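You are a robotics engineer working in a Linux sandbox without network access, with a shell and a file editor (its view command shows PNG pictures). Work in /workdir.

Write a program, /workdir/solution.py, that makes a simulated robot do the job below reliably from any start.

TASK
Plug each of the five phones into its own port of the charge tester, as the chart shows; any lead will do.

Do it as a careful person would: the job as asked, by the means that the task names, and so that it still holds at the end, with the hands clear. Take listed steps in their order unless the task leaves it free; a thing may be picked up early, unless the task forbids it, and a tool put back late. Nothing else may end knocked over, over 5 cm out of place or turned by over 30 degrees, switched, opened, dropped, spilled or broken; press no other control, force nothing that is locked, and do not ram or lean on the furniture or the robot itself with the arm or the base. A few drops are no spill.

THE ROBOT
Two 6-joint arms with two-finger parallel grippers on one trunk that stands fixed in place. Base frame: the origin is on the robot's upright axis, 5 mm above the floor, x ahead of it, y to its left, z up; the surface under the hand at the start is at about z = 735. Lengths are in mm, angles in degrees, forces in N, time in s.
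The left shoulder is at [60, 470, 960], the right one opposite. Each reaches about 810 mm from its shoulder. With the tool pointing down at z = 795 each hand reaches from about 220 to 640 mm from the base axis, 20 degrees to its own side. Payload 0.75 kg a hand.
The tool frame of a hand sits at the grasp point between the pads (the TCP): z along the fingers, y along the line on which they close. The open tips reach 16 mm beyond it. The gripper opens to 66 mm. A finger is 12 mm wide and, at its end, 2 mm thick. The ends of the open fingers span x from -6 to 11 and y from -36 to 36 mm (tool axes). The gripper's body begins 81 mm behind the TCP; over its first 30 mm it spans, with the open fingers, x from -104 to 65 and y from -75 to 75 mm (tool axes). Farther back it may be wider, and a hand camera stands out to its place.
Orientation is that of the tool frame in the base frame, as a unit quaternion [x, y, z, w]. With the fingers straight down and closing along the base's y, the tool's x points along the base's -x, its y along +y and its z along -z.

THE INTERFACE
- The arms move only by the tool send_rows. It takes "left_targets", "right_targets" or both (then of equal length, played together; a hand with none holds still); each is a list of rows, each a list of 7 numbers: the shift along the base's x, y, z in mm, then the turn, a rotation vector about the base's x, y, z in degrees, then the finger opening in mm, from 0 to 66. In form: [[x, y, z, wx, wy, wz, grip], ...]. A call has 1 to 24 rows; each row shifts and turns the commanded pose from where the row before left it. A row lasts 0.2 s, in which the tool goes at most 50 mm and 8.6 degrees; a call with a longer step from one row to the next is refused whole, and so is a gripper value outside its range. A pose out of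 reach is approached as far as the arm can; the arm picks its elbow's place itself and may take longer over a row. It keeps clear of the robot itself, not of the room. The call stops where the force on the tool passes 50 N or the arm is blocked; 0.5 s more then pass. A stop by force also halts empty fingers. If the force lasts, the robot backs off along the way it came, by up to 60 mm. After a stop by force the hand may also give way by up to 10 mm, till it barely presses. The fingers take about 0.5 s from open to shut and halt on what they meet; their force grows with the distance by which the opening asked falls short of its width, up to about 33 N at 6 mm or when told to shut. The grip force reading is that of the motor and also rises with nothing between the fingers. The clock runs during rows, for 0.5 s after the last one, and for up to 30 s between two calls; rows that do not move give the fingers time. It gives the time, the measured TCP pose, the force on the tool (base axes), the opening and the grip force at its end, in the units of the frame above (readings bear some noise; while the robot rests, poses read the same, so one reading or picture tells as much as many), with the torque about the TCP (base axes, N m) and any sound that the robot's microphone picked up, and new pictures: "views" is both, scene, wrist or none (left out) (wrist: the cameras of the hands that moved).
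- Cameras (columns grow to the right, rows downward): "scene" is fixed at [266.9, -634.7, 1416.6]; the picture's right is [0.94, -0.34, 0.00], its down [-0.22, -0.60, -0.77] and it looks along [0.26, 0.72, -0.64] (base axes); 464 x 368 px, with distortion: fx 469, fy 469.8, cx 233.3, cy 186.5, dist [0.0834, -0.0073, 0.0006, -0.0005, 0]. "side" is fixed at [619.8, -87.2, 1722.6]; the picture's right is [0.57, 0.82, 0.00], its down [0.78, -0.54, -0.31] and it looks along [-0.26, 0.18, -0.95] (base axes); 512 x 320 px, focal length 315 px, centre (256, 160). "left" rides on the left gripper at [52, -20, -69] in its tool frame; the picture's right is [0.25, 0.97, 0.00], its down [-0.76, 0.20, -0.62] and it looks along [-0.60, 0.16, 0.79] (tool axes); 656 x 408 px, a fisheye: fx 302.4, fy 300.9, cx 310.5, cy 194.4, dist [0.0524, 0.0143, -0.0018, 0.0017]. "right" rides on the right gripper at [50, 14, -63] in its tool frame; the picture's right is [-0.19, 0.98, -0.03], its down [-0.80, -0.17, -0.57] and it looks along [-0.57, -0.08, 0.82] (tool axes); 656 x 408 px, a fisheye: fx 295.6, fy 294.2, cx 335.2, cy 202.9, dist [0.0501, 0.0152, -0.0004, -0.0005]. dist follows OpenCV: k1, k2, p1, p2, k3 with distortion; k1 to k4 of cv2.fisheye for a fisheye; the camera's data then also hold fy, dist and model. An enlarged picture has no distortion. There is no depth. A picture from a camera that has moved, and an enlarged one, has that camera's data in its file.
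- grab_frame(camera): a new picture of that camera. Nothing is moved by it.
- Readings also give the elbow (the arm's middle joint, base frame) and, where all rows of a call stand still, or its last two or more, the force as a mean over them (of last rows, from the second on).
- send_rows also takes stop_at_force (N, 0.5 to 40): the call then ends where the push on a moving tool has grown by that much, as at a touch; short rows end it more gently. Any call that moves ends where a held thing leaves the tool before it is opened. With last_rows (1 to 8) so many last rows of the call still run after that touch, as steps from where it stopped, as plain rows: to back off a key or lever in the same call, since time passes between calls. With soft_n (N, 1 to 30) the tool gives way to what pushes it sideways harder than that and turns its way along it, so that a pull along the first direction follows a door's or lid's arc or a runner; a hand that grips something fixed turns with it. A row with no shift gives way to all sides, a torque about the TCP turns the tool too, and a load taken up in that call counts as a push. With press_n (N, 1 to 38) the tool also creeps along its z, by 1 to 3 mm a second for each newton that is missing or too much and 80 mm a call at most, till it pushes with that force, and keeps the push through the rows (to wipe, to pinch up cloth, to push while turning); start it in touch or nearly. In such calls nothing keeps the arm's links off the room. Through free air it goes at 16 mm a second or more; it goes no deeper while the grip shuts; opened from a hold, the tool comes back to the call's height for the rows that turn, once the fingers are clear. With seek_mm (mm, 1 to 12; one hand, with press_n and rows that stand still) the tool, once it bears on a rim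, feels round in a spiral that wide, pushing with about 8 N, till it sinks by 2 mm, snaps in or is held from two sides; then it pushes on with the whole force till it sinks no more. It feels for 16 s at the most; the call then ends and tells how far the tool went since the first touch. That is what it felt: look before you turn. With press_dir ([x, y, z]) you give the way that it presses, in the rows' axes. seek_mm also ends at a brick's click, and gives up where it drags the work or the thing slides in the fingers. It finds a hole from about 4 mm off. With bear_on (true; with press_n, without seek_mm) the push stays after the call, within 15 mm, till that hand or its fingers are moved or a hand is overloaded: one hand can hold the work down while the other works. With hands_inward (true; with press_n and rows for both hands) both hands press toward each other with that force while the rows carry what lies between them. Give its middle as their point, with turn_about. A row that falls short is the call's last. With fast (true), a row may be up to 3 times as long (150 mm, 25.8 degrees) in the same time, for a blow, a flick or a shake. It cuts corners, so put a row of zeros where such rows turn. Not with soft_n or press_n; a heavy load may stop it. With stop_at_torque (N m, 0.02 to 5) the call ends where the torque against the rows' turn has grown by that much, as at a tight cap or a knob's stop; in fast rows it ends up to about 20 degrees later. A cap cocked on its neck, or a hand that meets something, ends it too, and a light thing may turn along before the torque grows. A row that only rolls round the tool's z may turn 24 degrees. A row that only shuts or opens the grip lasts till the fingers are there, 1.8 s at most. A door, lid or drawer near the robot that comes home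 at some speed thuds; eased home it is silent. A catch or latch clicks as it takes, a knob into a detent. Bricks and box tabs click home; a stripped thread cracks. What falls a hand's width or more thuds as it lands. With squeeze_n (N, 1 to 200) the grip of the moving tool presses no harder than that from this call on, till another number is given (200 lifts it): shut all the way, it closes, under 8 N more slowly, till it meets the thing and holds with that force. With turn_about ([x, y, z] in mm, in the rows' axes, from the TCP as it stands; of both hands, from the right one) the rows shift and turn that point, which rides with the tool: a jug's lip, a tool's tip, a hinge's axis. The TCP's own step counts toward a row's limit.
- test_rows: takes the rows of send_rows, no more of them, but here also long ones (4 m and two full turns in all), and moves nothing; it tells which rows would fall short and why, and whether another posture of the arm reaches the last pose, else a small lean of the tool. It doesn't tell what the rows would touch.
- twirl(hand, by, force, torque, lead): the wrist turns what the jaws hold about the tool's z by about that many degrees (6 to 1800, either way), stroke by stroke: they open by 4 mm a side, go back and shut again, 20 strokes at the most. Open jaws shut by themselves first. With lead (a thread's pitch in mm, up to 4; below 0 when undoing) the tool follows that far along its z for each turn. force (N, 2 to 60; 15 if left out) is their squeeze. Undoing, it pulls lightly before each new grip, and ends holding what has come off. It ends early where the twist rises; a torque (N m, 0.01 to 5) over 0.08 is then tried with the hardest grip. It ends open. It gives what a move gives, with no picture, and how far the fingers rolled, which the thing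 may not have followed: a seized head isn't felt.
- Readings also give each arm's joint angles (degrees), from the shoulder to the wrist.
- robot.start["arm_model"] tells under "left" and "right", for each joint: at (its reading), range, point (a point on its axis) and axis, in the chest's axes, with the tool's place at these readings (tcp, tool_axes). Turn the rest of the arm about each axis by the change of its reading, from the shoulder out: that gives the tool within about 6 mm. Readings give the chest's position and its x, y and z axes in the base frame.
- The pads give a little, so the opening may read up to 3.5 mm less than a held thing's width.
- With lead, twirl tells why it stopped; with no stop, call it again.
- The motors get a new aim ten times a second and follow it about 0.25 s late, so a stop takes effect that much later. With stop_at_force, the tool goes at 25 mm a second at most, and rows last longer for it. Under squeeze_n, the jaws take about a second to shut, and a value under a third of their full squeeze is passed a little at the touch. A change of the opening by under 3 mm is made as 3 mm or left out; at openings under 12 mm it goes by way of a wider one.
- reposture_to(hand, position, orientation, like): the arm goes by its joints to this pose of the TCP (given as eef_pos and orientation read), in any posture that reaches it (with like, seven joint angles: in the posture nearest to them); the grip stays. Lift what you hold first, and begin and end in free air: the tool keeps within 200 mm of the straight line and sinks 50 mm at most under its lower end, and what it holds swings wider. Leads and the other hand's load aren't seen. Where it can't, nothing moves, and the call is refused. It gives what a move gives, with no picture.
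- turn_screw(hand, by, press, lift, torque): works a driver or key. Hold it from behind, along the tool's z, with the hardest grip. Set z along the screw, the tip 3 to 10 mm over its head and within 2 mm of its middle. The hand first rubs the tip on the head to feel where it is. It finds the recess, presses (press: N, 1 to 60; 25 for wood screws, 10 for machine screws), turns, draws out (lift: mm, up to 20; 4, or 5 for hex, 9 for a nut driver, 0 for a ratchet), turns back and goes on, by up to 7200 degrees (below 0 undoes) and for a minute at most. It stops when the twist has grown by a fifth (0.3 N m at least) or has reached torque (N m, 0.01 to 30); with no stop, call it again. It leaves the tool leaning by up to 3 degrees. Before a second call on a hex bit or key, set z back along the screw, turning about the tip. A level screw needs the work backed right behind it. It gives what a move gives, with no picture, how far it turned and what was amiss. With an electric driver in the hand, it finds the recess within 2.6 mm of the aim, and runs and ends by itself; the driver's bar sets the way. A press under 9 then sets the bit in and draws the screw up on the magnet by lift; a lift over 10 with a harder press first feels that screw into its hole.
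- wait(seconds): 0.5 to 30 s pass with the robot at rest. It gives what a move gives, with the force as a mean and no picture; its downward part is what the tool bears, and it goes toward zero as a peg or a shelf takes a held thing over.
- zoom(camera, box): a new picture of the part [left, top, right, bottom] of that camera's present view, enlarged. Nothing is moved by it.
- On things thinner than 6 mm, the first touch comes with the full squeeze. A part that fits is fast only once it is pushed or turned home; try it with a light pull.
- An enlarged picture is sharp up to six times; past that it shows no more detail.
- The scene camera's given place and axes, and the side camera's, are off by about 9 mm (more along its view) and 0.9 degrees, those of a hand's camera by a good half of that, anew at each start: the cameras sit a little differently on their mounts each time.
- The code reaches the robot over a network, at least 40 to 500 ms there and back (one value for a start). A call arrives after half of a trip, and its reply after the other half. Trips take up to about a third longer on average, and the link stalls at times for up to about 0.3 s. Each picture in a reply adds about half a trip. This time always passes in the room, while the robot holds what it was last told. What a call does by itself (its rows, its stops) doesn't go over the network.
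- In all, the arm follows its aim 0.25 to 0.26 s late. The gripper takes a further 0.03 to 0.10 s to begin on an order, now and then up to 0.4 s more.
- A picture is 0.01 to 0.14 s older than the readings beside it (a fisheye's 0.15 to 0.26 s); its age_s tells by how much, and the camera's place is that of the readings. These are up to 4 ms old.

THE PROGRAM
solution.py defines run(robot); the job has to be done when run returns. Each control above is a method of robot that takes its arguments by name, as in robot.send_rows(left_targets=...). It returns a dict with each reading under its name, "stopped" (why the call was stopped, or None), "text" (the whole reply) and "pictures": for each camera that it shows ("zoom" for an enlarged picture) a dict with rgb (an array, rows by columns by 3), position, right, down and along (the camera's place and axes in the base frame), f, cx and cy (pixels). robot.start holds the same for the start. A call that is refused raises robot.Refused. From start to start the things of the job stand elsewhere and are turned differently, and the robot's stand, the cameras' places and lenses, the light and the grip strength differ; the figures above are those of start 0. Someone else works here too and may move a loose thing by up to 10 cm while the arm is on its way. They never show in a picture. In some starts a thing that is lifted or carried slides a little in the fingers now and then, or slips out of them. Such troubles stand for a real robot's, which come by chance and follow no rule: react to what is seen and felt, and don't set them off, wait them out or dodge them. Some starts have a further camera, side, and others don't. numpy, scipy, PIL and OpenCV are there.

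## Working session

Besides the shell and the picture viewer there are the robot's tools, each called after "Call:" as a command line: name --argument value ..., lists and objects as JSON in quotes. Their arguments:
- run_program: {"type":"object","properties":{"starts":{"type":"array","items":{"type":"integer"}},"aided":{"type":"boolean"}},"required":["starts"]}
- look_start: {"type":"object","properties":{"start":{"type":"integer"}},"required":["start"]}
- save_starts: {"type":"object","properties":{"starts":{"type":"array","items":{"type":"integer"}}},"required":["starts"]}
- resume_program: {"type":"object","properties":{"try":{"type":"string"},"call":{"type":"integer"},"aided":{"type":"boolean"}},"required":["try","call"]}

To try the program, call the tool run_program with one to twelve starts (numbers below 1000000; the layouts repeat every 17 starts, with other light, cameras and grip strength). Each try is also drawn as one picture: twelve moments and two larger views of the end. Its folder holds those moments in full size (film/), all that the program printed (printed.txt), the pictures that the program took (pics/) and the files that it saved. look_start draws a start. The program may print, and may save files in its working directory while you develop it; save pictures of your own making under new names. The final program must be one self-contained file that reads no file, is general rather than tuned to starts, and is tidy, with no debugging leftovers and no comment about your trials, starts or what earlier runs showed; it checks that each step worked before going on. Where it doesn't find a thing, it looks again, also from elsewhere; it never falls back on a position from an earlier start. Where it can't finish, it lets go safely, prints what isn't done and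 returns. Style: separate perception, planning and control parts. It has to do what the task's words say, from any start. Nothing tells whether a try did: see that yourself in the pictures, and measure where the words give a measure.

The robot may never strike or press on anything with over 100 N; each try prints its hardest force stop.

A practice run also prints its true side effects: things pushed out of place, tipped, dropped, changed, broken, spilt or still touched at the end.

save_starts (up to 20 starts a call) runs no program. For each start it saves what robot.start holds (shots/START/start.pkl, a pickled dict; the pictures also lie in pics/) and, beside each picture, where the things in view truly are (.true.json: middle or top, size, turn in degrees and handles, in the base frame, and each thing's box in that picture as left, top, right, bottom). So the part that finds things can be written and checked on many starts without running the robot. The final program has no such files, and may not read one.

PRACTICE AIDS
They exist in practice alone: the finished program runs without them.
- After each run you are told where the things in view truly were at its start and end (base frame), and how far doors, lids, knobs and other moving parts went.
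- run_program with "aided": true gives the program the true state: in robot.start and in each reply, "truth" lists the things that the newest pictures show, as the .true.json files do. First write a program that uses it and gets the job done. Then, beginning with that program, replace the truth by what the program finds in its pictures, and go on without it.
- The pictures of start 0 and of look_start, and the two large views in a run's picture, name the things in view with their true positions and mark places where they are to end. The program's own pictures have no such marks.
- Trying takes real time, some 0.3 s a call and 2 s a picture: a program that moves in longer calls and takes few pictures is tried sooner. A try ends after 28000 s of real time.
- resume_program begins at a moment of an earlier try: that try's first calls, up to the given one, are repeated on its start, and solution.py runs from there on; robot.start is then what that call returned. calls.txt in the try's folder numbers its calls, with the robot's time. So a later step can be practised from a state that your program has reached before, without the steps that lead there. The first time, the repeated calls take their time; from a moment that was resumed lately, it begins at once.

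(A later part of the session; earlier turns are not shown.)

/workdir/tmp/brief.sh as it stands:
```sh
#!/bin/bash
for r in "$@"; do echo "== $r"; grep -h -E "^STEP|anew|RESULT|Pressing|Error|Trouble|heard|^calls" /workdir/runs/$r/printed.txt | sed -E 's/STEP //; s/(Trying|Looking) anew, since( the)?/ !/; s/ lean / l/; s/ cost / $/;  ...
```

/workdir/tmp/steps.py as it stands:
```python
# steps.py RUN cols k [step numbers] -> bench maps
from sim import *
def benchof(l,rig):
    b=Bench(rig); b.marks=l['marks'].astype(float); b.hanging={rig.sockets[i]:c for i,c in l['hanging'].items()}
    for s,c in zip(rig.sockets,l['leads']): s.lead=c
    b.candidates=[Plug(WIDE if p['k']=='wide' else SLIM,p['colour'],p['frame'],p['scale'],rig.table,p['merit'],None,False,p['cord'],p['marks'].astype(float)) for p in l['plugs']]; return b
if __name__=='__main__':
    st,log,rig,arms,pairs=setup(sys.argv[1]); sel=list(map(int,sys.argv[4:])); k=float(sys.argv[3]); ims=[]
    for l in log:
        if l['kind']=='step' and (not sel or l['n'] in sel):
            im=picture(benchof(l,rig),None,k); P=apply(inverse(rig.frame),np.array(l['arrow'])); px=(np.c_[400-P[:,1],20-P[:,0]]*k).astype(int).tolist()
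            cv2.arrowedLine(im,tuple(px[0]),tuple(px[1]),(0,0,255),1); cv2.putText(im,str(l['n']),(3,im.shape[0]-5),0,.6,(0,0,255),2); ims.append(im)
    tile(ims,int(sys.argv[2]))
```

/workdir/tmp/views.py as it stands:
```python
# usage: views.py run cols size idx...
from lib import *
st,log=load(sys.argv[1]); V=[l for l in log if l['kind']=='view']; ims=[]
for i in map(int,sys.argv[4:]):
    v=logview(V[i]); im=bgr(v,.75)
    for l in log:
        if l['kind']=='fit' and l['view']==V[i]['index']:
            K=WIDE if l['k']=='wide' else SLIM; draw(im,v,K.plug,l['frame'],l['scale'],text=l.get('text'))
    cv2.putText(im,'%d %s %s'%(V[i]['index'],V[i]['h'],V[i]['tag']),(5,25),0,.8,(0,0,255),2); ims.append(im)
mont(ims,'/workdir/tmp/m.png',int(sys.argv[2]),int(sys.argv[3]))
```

Call:
run_program --starts '[120,122,124,126,128,129,130,131,132,133,134,135]' --aided true

```text
start 120: the program ran to its end; ended at 1413 s after 700 calls; force stops 0; side effects: none; picture: runs/022_start120/film.png
truly, at the start (base frame, mm): white charging lead middle [284.0, 240.0, 745.0]; wide lead plug middle [398.0, 159.0, 747.0], turned -103.0 degrees; slim lead plug middle [330.0, 178.0, 745.0], turned -56.0 degrees; blue charging lead middle [365.0, 111.0, 743.0]; wide lead plug middle [504.0, 149.0, 746.0], turned -87.0 degrees; slim lead plug middle [480.0, 84.0, 745.0], turned -71.0 degrees; black charging lead middle [351.0, -79.0, 745.0]; wide lead plug middle [427.0, 22.0, 746.0], turned -62.0 degrees; slim lead plug middle [488.0, -52.0, 745.0], turned -98.0 degrees; teal charging lead middle [344.0, -146.0, 743.0]; wide lead plug middle [462.0, -86.0, 746.0], turned -73.0 degrees; slim lead plug middle [473.0, -129.0, 745.0], turned -73.0 degrees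; purple charging lead middle [368.0, -258.0, 743.0]; wide lead plug middle [475.0, -204.0, 746.0], turned -35.0 degrees; slim lead plug middle [499.0, -249.0, 745.0], turned -79.0 degrees; cased phone middle [588.0, 153.0, 782.0], turned -90.0 degrees
truly, at the end (base frame, mm): white charging lead middle [412.0, 103.0, 765.0]; wide lead plug middle [501.0, -34.0, 784.0], turned -91.0 degrees; slim lead plug middle [504.0, 233.0, 782.0], turned -89.0 degrees; blue charging lead middle [392.0, 78.0, 759.0]; wide lead plug middle [501.0, -2.0, 784.0], turned -90.0 degrees; slim lead plug middle [505.0, 152.0, 781.0], turned -89.0 degrees; black charging lead middle [395.0, -11.0, 762.0]; wide lead plug middle [501.0, -99.0, 785.0], turned -90.0 degrees; slim lead plug middle [505.0, 71.0, 781.0], turned -90.0 degrees; teal charging lead middle [378.0, -182.0, 760.0]; wide lead plug middle [502.0, -132.0, 784.0], turned -90.0 degrees; slim lead plug middle [506.0, -203.0, 781.0], turned -89.0 degrees; purple charging lead middle [387.0, -175.0, 762.0]; wide lead plug middle [501.0, -67.0, 784.0], turned -89.0 degrees; slim lead plug middle [507.0, -284.0, 782.0], turned -90.0 degrees; screenless phone middle [529.0, -490.0, 759.0], turned -108.0 degrees

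start 122: the program ran to its end; ended at 1564 s after 640 calls; force stops 0; side effects: none; picture: runs/022_start122/film.png
truly, at the start (base frame, mm): white charging lead middle [407.0, 243.0, 737.0]; wide lead plug middle [508.0, 361.0, 739.0], turned -41.0 degrees; slim lead plug middle [513.0, 267.0, 738.0], turned -43.0 degrees; blue charging lead middle [360.0, 130.0, 738.0]; wide lead plug middle [495.0, 120.0, 739.0], turned -90.0 degrees; slim lead plug middle [479.0, 146.0, 738.0], turned -97.0 degrees; black charging lead middle [299.0, 28.0, 740.0]; wide lead plug middle [417.0, 71.0, 739.0], turned -97.0 degrees; slim lead plug middle [424.0, 26.0, 739.0], turned -108.0 degrees; teal charging lead middle [275.0, -38.0, 739.0]; wide lead plug middle [428.0, -7.0, 739.0], turned -92.0 degrees; slim lead plug middle [365.0, -115.0, 738.0], turned -71.0 degrees; purple charging lead middle [387.0, -198.0, 737.0]; wide lead plug middle [492.0, -123.0, 739.0], turned -64.0 degrees; slim lead plug middle [512.0, -199.0, 738.0], turned -128.0 degrees; cased phone middle [586.0, -126.0, 774.0], turned -90.0 degrees
truly, at the end (base frame, mm): white charging lead middle [408.0, 179.0, 760.0]; wide lead plug middle [494.0, 46.0, 779.0], turned -92.0 degrees; slim lead plug middle [505.0, 308.0, 774.0], turned -84.0 degrees; blue charging lead middle [391.0, 159.0, 748.0]; wide lead plug middle [494.0, 79.0, 779.0], turned -90.0 degrees; slim lead plug middle [505.0, 230.0, 773.0], turned -90.0 degrees; black charging lead middle [392.0, 67.0, 755.0]; wide lead plug middle [493.0, -21.0, 779.0], turned -95.0 degrees; slim lead plug middle [505.0, 152.0, 773.0], turned -90.0 degrees; teal charging lead middle [374.0, -100.0, 752.0]; wide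 lead plug middle [495.0, -56.0, 779.0], turned -90.0 degrees; slim lead plug middle [505.0, -126.0, 774.0], turned -90.0 degrees; purple charging lead middle [384.0, -107.0, 755.0]; wide lead plug middle [495.0, 11.0, 779.0], turned -89.0 degrees; slim lead plug middle [505.0, -205.0, 774.0], turned -90.0 degrees; screenless phone middle [495.0, -499.0, 751.0], turned -94.0 degrees

start 124: the program ran to its end; ended at 1420 s after 632 calls; force stops 0; side effects: none; picture: runs/022_start124/film.png
truly, at the start (base frame, mm): white charging lead middle [390.0, 348.0, 743.0]; wide lead plug middle [507.0, 273.0, 746.0], turned -131.0 degrees; slim lead plug middle [455.0, 245.0, 745.0], turned -137.0 degrees; blue charging lead middle [295.0, 141.0, 743.0]; wide lead plug middle [424.0, 140.0, 746.0], turned -116.0 degrees; slim lead plug middle [410.0, 75.0, 745.0], turned -80.0 degrees; black charging lead middle [435.0, 99.0, 744.0]; wide lead plug middle [563.0, 181.0, 746.0], turned -72.0 degrees; slim lead plug middle [548.0, 92.0, 745.0], turned -64.0 degrees; teal charging lead middle [301.0, -55.0, 743.0]; wide lead plug middle [397.0, -54.0, 746.0], turned -123.0 degrees; slim lead plug middle [446.0, -72.0, 745.0], turned -96.0 degrees; purple charging lead middle [328.0, -255.0, 743.0]; wide lead plug middle [453.0, -244.0, 746.0], turned -111.0 degrees; slim lead plug middle [449.0, -335.0, 745.0], turned -106.0 degrees; cased phone middle [639.0, 152.0, 781.0], turned -104.0 degrees
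truly, at the end (base frame, mm): white charging lead middle [460.0, 147.0, 763.0]; wide lead plug middle [509.0, -8.0, 784.0], turned -105.0 degrees; slim lead plug middle [580.0, 248.0, 781.0], turned -104.0 degrees; blue charging lead middle [416.0, 48.0, 760.0]; wide lead plug middle [494.0, -70.0, 783.0], turned -106.0 degrees; slim lead plug middle [541.0, 94.0, 781.0], turned -104.0 degrees; black charging lead middle [438.0, 82.0, 765.0]; wide lead plug middle [517.0, 23.0, 783.0], turned -104.0 degrees; slim lead plug middle [560.0, 171.0, 781.0], turned -104.0 degrees; teal charging lead middle [355.0, -122.0, 759.0]; wide lead plug middle [486.0, -102.0, 783.0], turned -104.0 degrees; slim lead plug middle [474.0, -174.0, 781.0], turned -104.0 degrees; purple charging lead middle [391.0, -81.0, 766.0]; wide lead plug middle [502.0, -40.0, 783.0], turned -104.0 degrees; slim lead plug middle [454.0, -251.0, 781.0], turned -105.0 degrees; screenless phone middle [374.0, -506.0, 758.0], turned -104.0 degrees

start 126: the program ran to its end; ended at 1044 s after 556 calls; force stops 0; side effects: none; picture: runs/022_start126/film.png
truly, at the start (base frame, mm): white charging lead middle [346.0, 316.0, 747.0]; wide lead plug middle [428.0, 361.0, 747.0], turned -35.0 degrees; slim lead plug middle [465.0, 372.0, 747.0], turned -51.0 degrees; blue charging lead middle [330.0, 159.0, 745.0]; wide lead plug middle [409.0, 236.0, 747.0], turned -61.0 degrees; slim lead plug middle [470.0, 201.0, 747.0], turned -97.0 degrees; black charging lead middle [343.0, 67.0, 746.0]; wide lead plug middle [431.0, 133.0, 747.0], turned -108.0 degrees; slim lead plug middle [475.0, 97.0, 747.0], turned -87.0 degrees; teal charging lead middle [348.0, 25.0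, 745.0]; wide lead plug middle [473.0, 77.0, 747.0], turned -91.0 degrees; slim lead plug middle [480.0, 6.0, 747.0], turned -91.0 degrees; purple charging lead middle [377.0, -40.0, 746.0]; wide lead plug middle [503.0, -45.0, 747.0], turned -85.0 degrees; slim lead plug middle [504.0, -19.0, 747.0], turned -97.0 degrees; cased phone middle [591.0, 330.0, 783.0], turned -88.0 degrees
truly, at the end (base frame, mm): white charging lead middle [419.0, 267.0, 767.0]; wide lead plug middle [511.0, 140.0, 785.0], turned -88.0 degrees; slim lead plug middle [506.0, 407.0, 783.0], turned -87.0 degrees; blue charging lead middle [413.0, 216.0, 762.0]; wide lead plug middle [510.0, 172.0, 785.0], turned -88.0 degrees; slim lead plug middle [509.0, 327.0, 782.0], turned -88.0 degrees; black charging lead middle [405.0, 155.0, 761.0]; wide lead plug middle [513.0, 75.0, 785.0], turned -89.0 degrees; slim lead plug middle [512.0, 246.0, 782.0], turned -87.0 degrees; teal charging lead middle [393.0, -9.0, 760.0]; wide lead plug middle [515.0, 43.0, 785.0], turned -88.0 degrees; slim lead plug middle [523.0, -29.0, 782.0], turned -88.0 degrees; purple charging lead middle [437.0, -6.0, 772.0]; wide lead plug middle [512.0, 107.0, 786.0], turned -88.0 degrees; slim lead plug middle [526.0, -108.0, 783.0], turned -88.0 degrees; screenless phone middle [518.0, -357.0, 760.0], turned -110.0 degrees

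start 128: the program ran to its end; ended at 1155 s after 567 calls; force stops 0; side effects: none; picture: runs/022_start128/film.png
truly, at the start (base frame, mm): white charging lead middle [294.0, 201.0, 743.0]; wide lead plug middle [389.0, 187.0, 743.0], turned -128.0 degrees; slim lead plug middle [431.0, 178.0, 744.0], turned -127.0 degrees; blue charging lead middle [373.0, 75.0, 741.0]; wide lead plug middle [507.0, 74.0, 743.0], turned -76.0 degrees; slim lead plug middle [456.0, -12.0, 743.0], turned -158.0 degrees; black charging lead middle [293.0, -27.0, 743.0]; wide lead plug middle [407.0, 66.0, 747.0], turned -24.0 degrees; slim lead plug middle [410.0, -72.0, 743.0], turned -104.0 degrees; teal charging lead middle [306.0, -118.0, 741.0]; wide lead plug middle [449.0, -82.0, 743.0], turned -69.0 degrees; slim lead plug middle [408.0, -186.0, 743.0], turned -104.0 degrees; purple charging lead middle [327.0, -289.0, 741.0]; wide lead plug middle [443.0, -215.0, 743.0], turned -58.0 degrees; slim lead plug middle [457.0, -315.0, 743.0], turned -100.0 degrees; cased phone middle [613.0, 147.0, 778.0], turned -94.0 degrees
truly, at the end (base frame, mm): white charging lead middle [439.0, 106.0, 761.0]; wide lead plug middle [514.0, -33.0, 779.0], turned -97.0 degrees; slim lead plug middle [537.0, 233.0, 778.0], turned -94.0 degrees; blue charging lead middle [415.0, 85.0, 756.0]; wide lead plug middle [517.0, -3.0, 779.0], turned -95.0 degrees; slim lead plug middle [531.0, 153.0, 778.0], turned -95.0 degrees; black charging lead middle [422.0, -25.0, 764.0]; wide lead plug middle [510.0, -96.0, 779.0], turned -95.0 degrees; slim lead plug middle [525.0, 74.0, 778.0], turned -94.0 degrees; teal charging lead middle [387.0, -132.0, 755.0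]; wide lead plug middle [508.0, -126.0, 779.0], turned -94.0 degrees; slim lead plug middle [504.0, -201.0, 778.0], turned -94.0 degrees; purple charging lead middle [391.0, -151.0, 758.0]; wide lead plug middle [512.0, -65.0, 779.0], turned -95.0 degrees; slim lead plug middle [497.0, -281.0, 778.0], turned -96.0 degrees; screenless phone middle [425.0, -573.0, 756.0], turned -85.0 degrees

start 129: the program ran to its end; ended at 1134 s after 549 calls; force stops 0; side effects: none; picture: runs/022_start129/film.png
truly, at the start (base frame, mm): white charging lead middle [370.0, 162.0, 748.0]; wide lead plug middle [426.0, 78.0, 750.0], turned -87.0 degrees; slim lead plug middle [453.0, 63.0, 750.0], turned -169.0 degrees; blue charging lead middle [356.0, -30.0, 748.0]; wide lead plug middle [488.0, 6.0, 750.0], turned -98.0 degrees; slim lead plug middle [476.0, -42.0, 749.0], turned -66.0 degrees; black charging lead middle [285.0, -162.0, 748.0]; wide lead plug middle [396.0, -126.0, 750.0], turned -84.0 degrees; slim lead plug middle [415.0, -152.0, 750.0], turned -82.0 degrees; teal charging lead middle [304.0, -219.0, 749.0]; wide lead plug middle [437.0, -204.0, 750.0], turned -95.0 degrees; slim lead plug middle [429.0, -248.0, 749.0], turned -92.0 degrees; purple charging lead middle [317.0, -291.0, 750.0]; wide lead plug middle [431.0, -293.0, 750.0], turned -99.0 degrees; slim lead plug middle [451.0, -315.0, 749.0], turned -73.0 degrees; cased phone middle [541.0, -326.0, 785.0], turned -102.0 degrees
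truly, at the end (base frame, mm): white charging lead middle [448.0, -12.0, 777.0]; wide lead plug middle [490.0, -142.0, 788.0], turned -102.0 degrees; slim lead plug middle [549.0, 116.0, 785.0], turned -98.0 degrees; blue charging lead middle [422.0, -44.0, 768.0]; wide lead plug middle [496.0, -111.0, 789.0], turned -102.0 degrees; slim lead plug middle [532.0, 39.0, 785.0], turned -101.0 degrees; black charging lead middle [394.0, -110.0, 760.0]; wide lead plug middle [476.0, -206.0, 788.0], turned -104.0 degrees; slim lead plug middle [517.0, -40.0, 785.0], turned -101.0 degrees; teal charging lead middle [367.0, -212.0, 764.0]; wide lead plug middle [469.0, -238.0, 789.0], turned -102.0 degrees; slim lead plug middle [461.0, -309.0, 785.0], turned -103.0 degrees; purple charging lead middle [352.0, -256.0, 765.0]; wide lead plug middle [482.0, -174.0, 789.0], turned -102.0 degrees; slim lead plug middle [445.0, -387.0, 785.0], turned -103.0 degrees; cased phone middle [525.0, -404.0, 785.0], turned -102.0 degrees

start 130: the program ran to its end; ended at 1468 s after 680 calls; force stops 4, the hardest at 50 N; side effects: none; picture: runs/022_start130/film.png
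truly, at the start (base frame, mm): white charging lead middle [443.0, 78.0, 746.0]; wide lead plug middle [539.0, 89.0, 747.0], turned -66.0 degrees; slim lead plug middle [573.0, 56.0, 747.0], turned -101.0 degrees; blue charging lead middle [362.0, 24.0, 745.0]; wide lead plug middle [466.0, -43.0, 747.0], turned -97.0 degrees; slim lead plug middle [459.0, -58.0, 746.0], turned -113.0 degrees; black charging lead middle [373.0, -105.0, 745.0]; wide lead plug middle [505.0, -112.0, 747.0], turned -103.0 degrees; slim lead plug middle [493.0, -155.0, 746.0], turned -103.0 degrees; teal charging lead middle [377.0, -214.0, 746.0]; wide lead plug middle [476.0, -172.0, 747.0], turned -69.0 degrees; slim lead plug middle [523.0, -247.0, 746.0], turned -107.0 degrees; purple charging lead middle [419.0, -289.0, 745.0]; wide lead plug middle [525.0, -359.0, 747.0], turned -143.0 degrees; slim lead plug middle [468.0, -408.0, 746.0], turned 179.0 degrees; cased phone middle [609.0, -344.0, 782.0], turned -102.0 degrees
truly, at the end (base frame, mm): white charging lead middle [500.0, -15.0, 766.0]; wide lead plug middle [560.0, -163.0, 783.0], turned -101.0 degrees; slim lead plug middle [616.0, 100.0, 782.0], turned -101.0 degrees; blue charging lead middle [474.0, -22.0, 762.0]; wide lead plug middle [567.0, -132.0, 783.0], turned -103.0 degrees; slim lead plug middle [599.0, 22.0, 782.0], turned -102.0 degrees; black charging lead middle [461.0, -114.0, 761.0]; wide lead plug middle [548.0, -223.0, 783.0], turned -102.0 degrees; slim lead plug middle [584.0, -58.0, 782.0], turned -99.0 degrees; teal charging lead middle [414.0, -258.0, 759.0]; wide lead plug middle [542.0, -253.0, 783.0], turned -101.0 degrees; slim lead plug middle [529.0, -328.0, 782.0], turned -102.0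 degrees; purple charging lead middle [418.0, -279.0, 762.0]; wide lead plug middle [554.0, -193.0, 783.0], turned -101.0 degrees; slim lead plug middle [513.0, -406.0, 782.0], turned -102.0 degrees; cased phone middle [593.0, -422.0, 782.0], turned -101.0 degrees

start 131: the program ran to its end; ended at 1146 s after 520 calls; force stops 2, the hardest at 50 N; side effects: none; picture: runs/022_start131/film.png
truly, at the start (base frame, mm): white charging lead middle [286.0, 121.0, 743.0]; wide lead plug middle [415.0, 152.0, 745.0], turned -75.0 degrees; slim lead plug middle [401.0, 107.0, 745.0], turned -91.0 degrees; blue charging lead middle [373.0, 14.0, 743.0]; wide lead plug middle [510.0, 45.0, 745.0], turned -63.0 degrees; slim lead plug middle [484.0, -38.0, 745.0], turned -98.0 degrees; black charging lead middle [358.0, -60.0, 743.0]; wide lead plug middle [464.0, -60.0, 745.0], turned -113.0 degrees; slim lead plug middle [500.0, -112.0, 745.0], turned -104.0 degrees; teal charging lead middle [321.0, -151.0, 743.0]; wide lead plug middle [457.0, -181.0, 745.0], turned -106.0 degrees; slim lead plug middle [412.0, -238.0, 745.0], turned -113.0 degrees; purple charging lead middle [341.0, -368.0, 743.0]; wide lead plug middle [468.0, -319.0, 745.0], turned -63.0 degrees; slim lead plug middle [466.0, -397.0, 745.0], turned -81.0 degrees; cased phone middle [608.0, 82.0, 782.0], turned -93.0 degrees
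truly, at the end (base frame, mm): white charging lead middle [439.0, 45.0, 767.0]; wide lead plug middle [517.0, -103.0, 781.0], turned -92.0 degrees; slim lead plug middle [527.0, 169.0, 782.0], turned -92.0 degrees; blue charging lead middle [409.0, 14.0, 761.0]; wide lead plug middle [518.0, -72.0, 781.0], turned -94.0 degrees; slim lead plug middle [523.0, 86.0, 782.0], turned -92.0 degrees; black charging lead middle [406.0, -74.0, 760.0]; wide lead plug middle [512.0, -163.0, 781.0], turned -94.0 degrees; slim lead plug middle [519.0, 2.0, 782.0], turned -93.0 degrees; teal charging lead middle [383.0, -231.0, 756.0]; wide lead plug middle [511.0, -195.0, 781.0], turned -92.0 degrees; slim lead plug middle [505.0, -268.0, 782.0], turned -92.0 degrees; purple charging lead middle [392.0, -235.0, 761.0]; wide lead plug middle [515.0, -133.0, 781.0], turned -92.0 degrees; slim lead plug middle [501.0, -351.0, 782.0], turned -94.0 degrees; cased phone middle [587.0, -355.0, 782.0], turned -93.0 degrees

start 132: the program ran to its end; ended at 1129 s after 545 calls; force stops 1, the hardest at 50 N; side effects: none; picture: runs/022_start132/film.png
truly, at the start (base frame, mm): white charging lead middle [401.0, 279.0, 747.0]; wide lead plug middle [406.0, 397.0, 745.0], turned -18.0 degrees; slim lead plug middle [476.0, 402.0, 744.0], turned -38.0 degrees; blue charging lead middle [343.0, 200.0, 746.0]; wide lead plug middle [440.0, 289.0, 745.0], turned -59.0 degrees; slim lead plug middle [463.0, 251.0, 744.0], turned -64.0 degrees; black charging lead middle [320.0, 225.0, 744.0]; wide lead plug middle [451.0, 192.0, 746.0], turned -109.0 degrees; slim lead plug middle [427.0, 154.0, 745.0], turned -112.0 degrees; teal charging lead middle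 [308.0, 109.0, 744.0]; wide lead plug middle [450.0, 115.0, 745.0], turned -86.0 degrees; slim lead plug middle [418.0, 74.0, 744.0], turned -85.0 degrees; purple charging lead middle [373.0, -84.0, 743.0]; wide lead plug middle [509.0, -51.0, 745.0], turned -72.0 degrees; slim lead plug middle [493.0, -84.0, 744.0], turned -77.0 degrees; cased phone middle [575.0, 327.0, 780.0], turned -86.0 degrees
truly, at the end (base frame, mm): white charging lead middle [411.0, 262.0, 768.0]; wide lead plug middle [497.0, 135.0, 785.0], turned -86.0 degrees; slim lead plug middle [490.0, 400.0, 780.0], turned -86.0 degrees; blue charging lead middle [400.0, 213.0, 763.0]; wide lead plug middle [495.0, 170.0, 785.0], turned -88.0 degrees; slim lead plug middle [495.0, 321.0, 780.0], turned -85.0 degrees; black charging lead middle [393.0, 159.0, 762.0]; wide lead plug middle [501.0, 69.0, 785.0], turned -87.0 degrees; slim lead plug middle [499.0, 242.0, 780.0], turned -85.0 degrees; teal charging lead middle [385.0, -15.0, 758.0]; wide lead plug middle [504.0, 35.0, 785.0], turned -87.0 degrees; slim lead plug middle [517.0, -35.0, 780.0], turned -84.0 degrees; purple charging lead middle [395.0, -15.0, 761.0]; wide lead plug middle [500.0, 102.0, 785.0], turned -86.0 degrees; slim lead plug middle [523.0, -112.0, 780.0], turned -87.0 degrees; silicone pad middle [504.0, -487.0, 756.0], turned -110.0 degrees

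start 133: the program ran to its end; ended at 2667 s after 973 calls; force stops 1, the hardest at 50 N; side effects: none; picture: runs/022_start133/film.png
truly, at the start (base frame, mm): white charging lead middle [406.0, 167.0, 751.0]; wide lead plug middle [520.0, 239.0, 753.0], turned -64.0 degrees; slim lead plug middle [538.0, 147.0, 753.0], turned -102.0 degrees; blue charging lead middle [301.0, 104.0, 751.0]; wide lead plug middle [438.0, 65.0, 753.0], turned -128.0 degrees; slim lead plug middle [403.0, 74.0, 753.0], turned -93.0 degrees; black charging lead middle [345.0, -38.0, 756.0]; wide lead plug middle [456.0, 19.0, 754.0], turned -36.0 degrees; slim lead plug middle [464.0, -35.0, 755.0], turned -111.0 degrees; teal charging lead middle [361.0, -49.0, 753.0]; wide lead plug middle [435.0, -99.0, 754.0], turned -138.0 degrees; slim lead plug middle [461.0, -172.0, 753.0], turned -138.0 degrees; purple charging lead middle [325.0, -316.0, 751.0]; wide lead plug middle [415.0, -247.0, 753.0], turned -79.0 degrees; slim lead plug middle [447.0, -252.0, 753.0], turned -65.0 degrees; cased phone middle [589.0, -216.0, 789.0], turned -96.0 degrees
truly, at the end (base frame, mm): white charging lead middle [459.0, 99.0, 773.0]; wide lead plug middle [525.0, -43.0, 788.0], turned -95.0 degrees; slim lead plug middle [552.0, 226.0, 789.0], turned -95.0 degrees; blue charging lead middle [450.0, -2.0, 775.0]; wide lead plug middle [529.0, -13.0, 788.0], turned -96.0 degrees; slim lead plug middle [518.0, 62.0, 797.0], turned 26.0 degrees; black charging lead middle [429.0, -4.0, 764.0]; wide lead plug middle [519.0, -103.0, 788.0], turned -97.0 degrees; slim lead plug middle [535.0, 64.0, 789.0], turned -96.0 degrees; teal charging lead middle [389.0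, -151.0, 765.0]; wide lead plug middle [516.0, -132.0, 788.0], turned -96.0 degrees; slim lead plug middle [506.0, -208.0, 789.0], turned -96.0 degrees; purple charging lead middle [394.0, -168.0, 768.0]; wide lead plug middle [522.0, -73.0, 788.0], turned -93.0 degrees; slim lead plug middle [498.0, -288.0, 789.0], turned -96.0 degrees; screenless phone middle [498.0, -501.0, 765.0], turned -128.0 degrees

start 134: the program ran to its end; ended at 1422 s after 624 calls; force stops 0; side effects: none; picture: runs/022_start134/film.png
truly, at the start (base frame, mm): white charging lead middle [351.0, 361.0, 732.0]; wide lead plug middle [477.0, 421.0, 735.0], turned -87.0 degrees; slim lead plug middle [475.0, 350.0, 734.0], turned -51.0 degrees; blue charging lead middle [355.0, 178.0, 734.0]; wide lead plug middle [461.0, 253.0, 736.0], turned -26.0 degrees; slim lead plug middle [438.0, 242.0, 734.0], turned 4.0 degrees; black charging lead middle [346.0, 118.0, 734.0]; wide lead plug middle [456.0, 171.0, 735.0], turned -33.0 degrees; slim lead plug middle [471.0, 139.0, 734.0], turned -64.0 degrees; teal charging lead middle [298.0, 81.0, 734.0]; wide lead plug middle [433.0, 89.0, 735.0], turned -95.0 degrees; slim lead plug middle [421.0, 54.0, 735.0], turned -92.0 degrees; purple charging lead middle [379.0, 11.0, 733.0]; wide lead plug middle [509.0, -13.0, 735.0], turned -109.0 degrees; slim lead plug middle [493.0, -55.0, 734.0], turned -109.0 degrees; cased phone middle [623.0, -12.0, 772.0], turned -87.0 degrees
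truly, at the end (base frame, mm): white charging lead middle [429.0, 282.0, 753.0]; wide lead plug middle [525.0, 151.0, 774.0], turned -87.0 degrees; slim lead plug middle [514.0, 420.0, 771.0], turned -84.0 degrees; blue charging lead middle [418.0, 248.0, 747.0]; wide lead plug middle [522.0, 185.0, 774.0], turned -89.0 degrees; slim lead plug middle [518.0, 335.0, 771.0], turned -83.0 degrees; black charging lead middle [418.0, 178.0, 751.0]; wide lead plug middle [529.0, 84.0, 774.0], turned -87.0 degrees; slim lead plug middle [522.0, 253.0, 771.0], turned -86.0 degrees; teal charging lead middle [409.0, 13.0, 745.0]; wide lead plug middle [531.0, 51.0, 774.0], turned -87.0 degrees; slim lead plug middle [538.0, -17.0, 771.0], turned -87.0 degrees; purple charging lead middle [417.0, 3.0, 752.0]; wide lead plug middle [527.0, 118.0, 774.0], turned -87.0 degrees; slim lead plug middle [543.0, -100.0, 771.0], turned -87.0 degrees; screenless phone middle [564.0, -378.0, 746.0], turned -89.0 degrees

start 135: the program ran to its end; ended at 1315 s after 647 calls; force stops 0; side effects: none; picture: runs/022_start135/film.png
truly, at the start (base frame, mm): white charging lead middle [371.0, 175.0, 747.0]; wide lead plug middle [505.0, 226.0, 748.0], turned -60.0 degrees; slim lead plug middle [477.0, 167.0, 747.0], turned -58.0 degrees; blue charging lead middle [385.0, 114.0, 746.0]; wide lead plug middle [528.0, 119.0, 748.0], turned -97.0 degrees; slim lead plug middle [469.0, 8.0, 747.0], turned -142.0 degrees; black charging lead middle [293.0, 45.0, 745.0]; wide lead plug middle [415.0, -44.0, 748.0], turned -137.0 degrees; slim lead plug middle [344.0, -44.0, 747.0], turned -144.0 degrees; teal charging lead middle [298.0, -121.0, 745.0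]; wide lead plug middle [384.0, -116.0, 748.0], turned -133.0 degrees; slim lead plug middle [440.0, -118.0, 747.0], turned -52.0 degrees; purple charging lead middle [278.0, -162.0, 747.0]; wide lead plug middle [422.0, -178.0, 748.0], turned -87.0 degrees; slim lead plug middle [354.0, -255.0, 747.0], turned -140.0 degrees; cased phone middle [518.0, -233.0, 782.0], turned -105.0 degrees
truly, at the end (base frame, mm): white charging lead middle [438.0, 99.0, 769.0]; wide lead plug middle [481.0, -51.0, 783.0], turned -106.0 degrees; slim lead plug middle [551.0, 207.0, 782.0], turned -103.0 degrees; blue charging lead middle [409.0, 76.0, 762.0]; wide lead plug middle [489.0, -22.0, 783.0], turned -106.0 degrees; slim lead plug middle [531.0, 131.0, 781.0], turned -105.0 degrees; black charging lead middle [388.0, 21.0, 764.0]; wide lead plug middle [466.0, -109.0, 782.0], turned -105.0 degrees; slim lead plug middle [511.0, 56.0, 782.0], turned -105.0 degrees; teal charging lead middle [329.0, -138.0, 761.0]; wide lead plug middle [458.0, -138.0, 783.0], turned -105.0 degrees; slim lead plug middle [440.0, -213.0, 782.0], turned -105.0 degrees; purple charging lead middle [333.0, -158.0, 763.0]; wide lead plug middle [474.0, -80.0, 783.0], turned -105.0 degrees; slim lead plug middle [420.0, -289.0, 782.0], turned -105.0 degrees; cased phone middle [498.0, -310.0, 782.0], turned -105.0 degrees
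```

```bash
cd /workdir/tmp; for r in ../runs/022_*; do echo ${r##*start} $(grep -h ^RESULT $r/printed.txt | sed -E 's/(sweeps [0-9]+).*/\1/; s/the phone for port/ph/g') anew $(grep -c anew $r/printed.txt) P $(grep -c ^Pressing $r/printed.txt) VIA $(grep -c VIA $r/printed.txt) miss $(grep -c "press False" $r/printed.txt); done; W=84 ./brief.sh 022_start133 | head -60
```

```text
120 RESULT empty [] steps 24 sweeps 2 anew 2 P 3 VIA 2 miss 4
122 RESULT empty [] steps 25 sweeps 3 anew 3 P 0 VIA 4 miss 0
124 RESULT empty [] steps 21 sweeps 3 anew 0 P 0 VIA 0 miss 2
126 RESULT empty [] steps 20 sweeps 1 anew 0 P 1 VIA 0 miss 1
128 RESULT empty [] steps 19 sweeps 1 anew 1 P 0 VIA 0 miss 1
129 RESULT empty [] steps 18 sweeps 1 anew 0 P 0 VIA 0 miss 1
130 RESULT empty [] steps 19 sweeps 2 anew 2 P 5 VIA 1 miss 6
131 RESULT empty [] steps 16 sweeps 1 anew 0 P 0 VIA 0 miss 2
132 RESULT empty [] steps 18 sweeps 1 anew 0 P 1 VIA 0 miss 2
133 RESULT empty ['ph 1', 'ph 4'] steps 33 sweeps 12 anew 12 P 1 VIA 1 miss 1
134 RESULT empty [] steps 23 sweeps 2 anew 2 P 0 VIA 0 miss 0
135 RESULT empty [] steps 22 sweeps 1 anew 2 P 3 VIA 0 miss 6
== 022_start133
0 v41 purple-s.57 (-65,-185,31) r b l16 $0.2>ph3
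1 v46 green-s.63 (-59,-105,-41) r b l28 $1.5>ph5
2 v52 green-w.69 (-52,9,18) r b l28 [ 6. 16.] $2.4>p5
3 v57 purple-w.63 (-78,-151,24) r body@-7 l22 [11. 16.] $4.9>p3
   [call 216] ['heard: snap', 'stopped in row 7 (right hand): the force on the tool 
4 v64 white-s.51 (-15,220,-5) l b l22 $5.3>(-78,333,48)
5 v68 blue-s.61 (-142,133,3) l body@-7 l28 [ 7. 16.] $1.3>ph1
 ! a finger did not get down beside the blue slim plug.
6 v71 blue-s.60 (-140,129,2) l body@-7 l22 [ 9. 16.] $3.4>ph1
7 v77 black-w.58 (-84,85,56) r b l22 $7.0>(-50,-98,-19)
8 v82 blue-w.61 (-42,125,-52) l b l34 $4.4>(-50,249,15)
9 v86 black-s.47 (-60,35,-1) l b l28 $0.8>ph4
10 v91 black-w.53 (-75,-106,-32) r b l28 $1.4>p4
11 v96 white-s.53 (-72,329,42) l b l28 $9.5>ph2
12 v101 blue-w.63 (-44,249,28) l body@-7 l45 $9.2>p1
 ! blue wide plug is not where it seemed to be.
13 v111 blue-w.46 (-41,245,26) l cord@-139 l12 $16.9>(-69,254,26)
 ! fingers closed to 0.0 mm on the blue wide plug.
14 v119 blue-w.56 (-42,241,17) l cord@-165 l0 $7.0>(-60,261,17)
 ! fingers closed to 0.0 mm on the blue wide plug.
15 v122 blue-w.51 (-41,240,22) l cord@-114 l25 $3.4>(-79,252,22)
 ! fingers closed to 0.0 mm on the blue wide plug.
16 v125 blue-w.51 (-41,240,21) l cord@-114 l38 $6.4>(-79,252,21)
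 ! fingers closed to 0.0 mm on the blue wide plug.
17 v128 blue-w.52 (-41,240,21) l cord@-129 l12 $7.9>(-69,249,21)
 ! fingers closed to 0.0 mm on the blue wide plug.
18 v131 blue-w.52 (-41,240,21) l cord@-129 l0 $11.0>(-69,249,21)
 ! fingers closed to 0.0 mm on the blue wide plug.
19 v133 blue-w.60 (-45,240,18) l body@-7 l40 [-7. -7.] $22.2>p1
 ! blue wide plug is not where it seemed to be.
20 v138 blue-w.52 (-41,239,17) l cord@-148 l38 $26.6>(-58,251,17)
21 v145 blue-w.43 (-53,230,7) l body@0 l34 $10.9>p1
   [call 615] ['heard: pop']
 P ph 3 home.
25 v181 white-w.32 (-28,313,1) l cord@-91 l12 $19.5>(-36,260,1)
26 v183 white-w.58 (-19,285,11) l cord@-135 l0 $31.2>(-64,243,11)
27 v186 white-w.51 (-70,296,30) l cord@-51 l25 $12.9>(-127,263,36)
28 v189 white-w.56 (-127,352,75) l b l22 $9.9>(-120,-2,-76)
29 v192 white-w.53 (-131,18,-99) r b l8 $3.4>p2 VIA(-131,18,-69) l16
30 v223 black-s.31! (9,-365,51) r b l22 [16.  7.] $9.9>(-190,129,97)
 ! black slim plug lies otherwise than it seemed to.
31 v226 black-s.33! (9,-366,58) r b l10 [16.  5.] $12.8>(-190,129,99)
 ! black slim plug is not where it seemed to be.
32 v230 black-s.25! (9,-366,58) r b l34 [16.  5.] $17.5>(-190,141,101)
 ! black slim plug is not where it seemed to be.
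RESULT empty ['ph 1', 'the phone for port 4'] steps 33 sweeps 12
calls 973 real 3471 cpu 1023 sim 2667
```

```bash
cd /workdir/tmp && sed -n '/^STEP 12 /,/^STEP 13/p;/^STEP 19 /,/^STEP 20/p;/^STEP 21 /,/^STEP 25/p' ../runs/022_start133/printed.txt | grep -v "  top" | cut -c1-170; python3 steps.py 022_start133 2 1.1 4 8 12 21; cp m.png m2.png; python3 views.py 022_start133 4 400 100 101 118 133 145 146 147 152
```

```text
STEP 12 c420 v101 blue wide 0.63 (-44,249,28) l body@-7 lean 45 [16. 16.] cost 9.2 -> port 1
   lying 101 q 0.66/82 [-1.09  0.48  1.18 -0.53 13.63 -0.92]
   lying 102 q 0.44/82 None
   landed 20.0 miss [-5.87 -1.77] plug z 1.2
Trying anew, since the blue wide plug is not where it seemed to be.
STEP 13 c449 v111 blue wide 0.46 (-41,245,26) l cord@-139 lean 12 [16. 16.] cost 16.9 -> REST(-69,254,26)
STEP 19 c563 v133 blue wide 0.60 (-45,240,18) l body@-7 lean 40 [-7. -7.] cost 22.2 -> port 1
   lying 133 q 0.61/1 [ 0.77 -0.91 -2.42  0.09  1.75 -0.29]
   lying 134 q 0.43/82 None
   landed 30.7 miss [-7.48 -4.31] plug z 6.6
Trying anew, since the blue wide plug is not where it seemed to be.
STEP 20 c578 v138 blue wide 0.52 (-41,239,17) l cord@-148 lean 38 [16. 16.] cost 26.6 -> REST(-58,251,17)
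STEP 21 c605 v145 blue wide 0.43 (-53,230,7) l body@0 lean 34 [16. 16.] cost 10.9 -> port 1
   lying 145 q 0.57/1 [-0.14 -0.19 -0.77  0.8   3.04 -2.65]
   lying 146 q 0.58/82 [ 5.78  2.07 -4.25  3.19 -4.92  2.17]
   landed -0.4 miss [0.23 0.29] plug z 1.5
   width 14.2 excess 0.26
   [call 615] ['heard: pop']
   held 147 q 0.43/7 [ 0.21 -0.01  0.26  0.49 -1.03 -0.14] ('wide', [505.0, -17.0, 788.0], -7.0, 91)
   mouth 147 False [ 0. -0.  0.]
   mouth 148 True [ 0.   -0.44  0.11]
   touch aim [-0.  0.] (-8.1 -1.7 -0.2) (-3.9 0.1 0.0) (0.1 -1.0 -0.4)
   press True 3N(0.5 -1.1 -0.5) 8N(3.5 0.5 0.1) 8N(5.1 0.4 -0.0) 8N(5.3 0.3 -0.0) 13N(8.9 0.7 -0.1)* (9.1 0.2 -0.6)
   seat 149 port 1 [ 0.56 -0.27 -0.01  0.25  0.1  -0.15] True
   seat 150 the phone for port 3 [-6.49  0.48 -0.41  0.52 -1.96 -0.96] False
Pressing the plug in the phone for port 3 home.
   width 10.9 excess 0.01
   press False 3N(5.5 -0.6 1.6) 3N(7.3 0.1 -0.2) 3N(7.4 0.1 -0.1) 8N(7.6 0.2 -0.3) 13N(8.0 0.4 -0.2) 18N(8.1 0.4 -0.3) 20N(8.4 0.5 -0.4) (7.6 0.5 -0.1)
   seat 151 the phone for port 3 [ 0.41  0.32  0.19  0.79 -0.97 -0.05] True
   seat 152 the phone for port 5 [ 0.49 -0.12  0.09  0.91 -0.41  0.05] True
   seat 153 port 5 [ 0.2   0.33 -0.    0.72  0.05  0.06] True
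   seat 154 port 4 [ 0.3  -0.18  0.01  0.25 -0.19 -0.55] True
   seat 155 port 3 [-0.36  0.2   0.34  0.25 -1.24  2.74] True
   seat 156 port 1 [ 0.44  0.24 -0.09 -0.46  0.53 -0.34] True
   seat 157 the phone for port 4 None False
   stray 158 q 0.28 None
   seat 160 the phone for port 1 None False
   stray 161 q 0.07 None
   seat 163 the phone for port 2 [ 0.17  0.29  0.25  0.04 -0.76  0.01] True
STEP 25 c730 v181 white wide 0.32 (-28,313,1) l cord@-91 lean 12 [16. 16.] cost 19.5 -> REST(-36,260,1)
```

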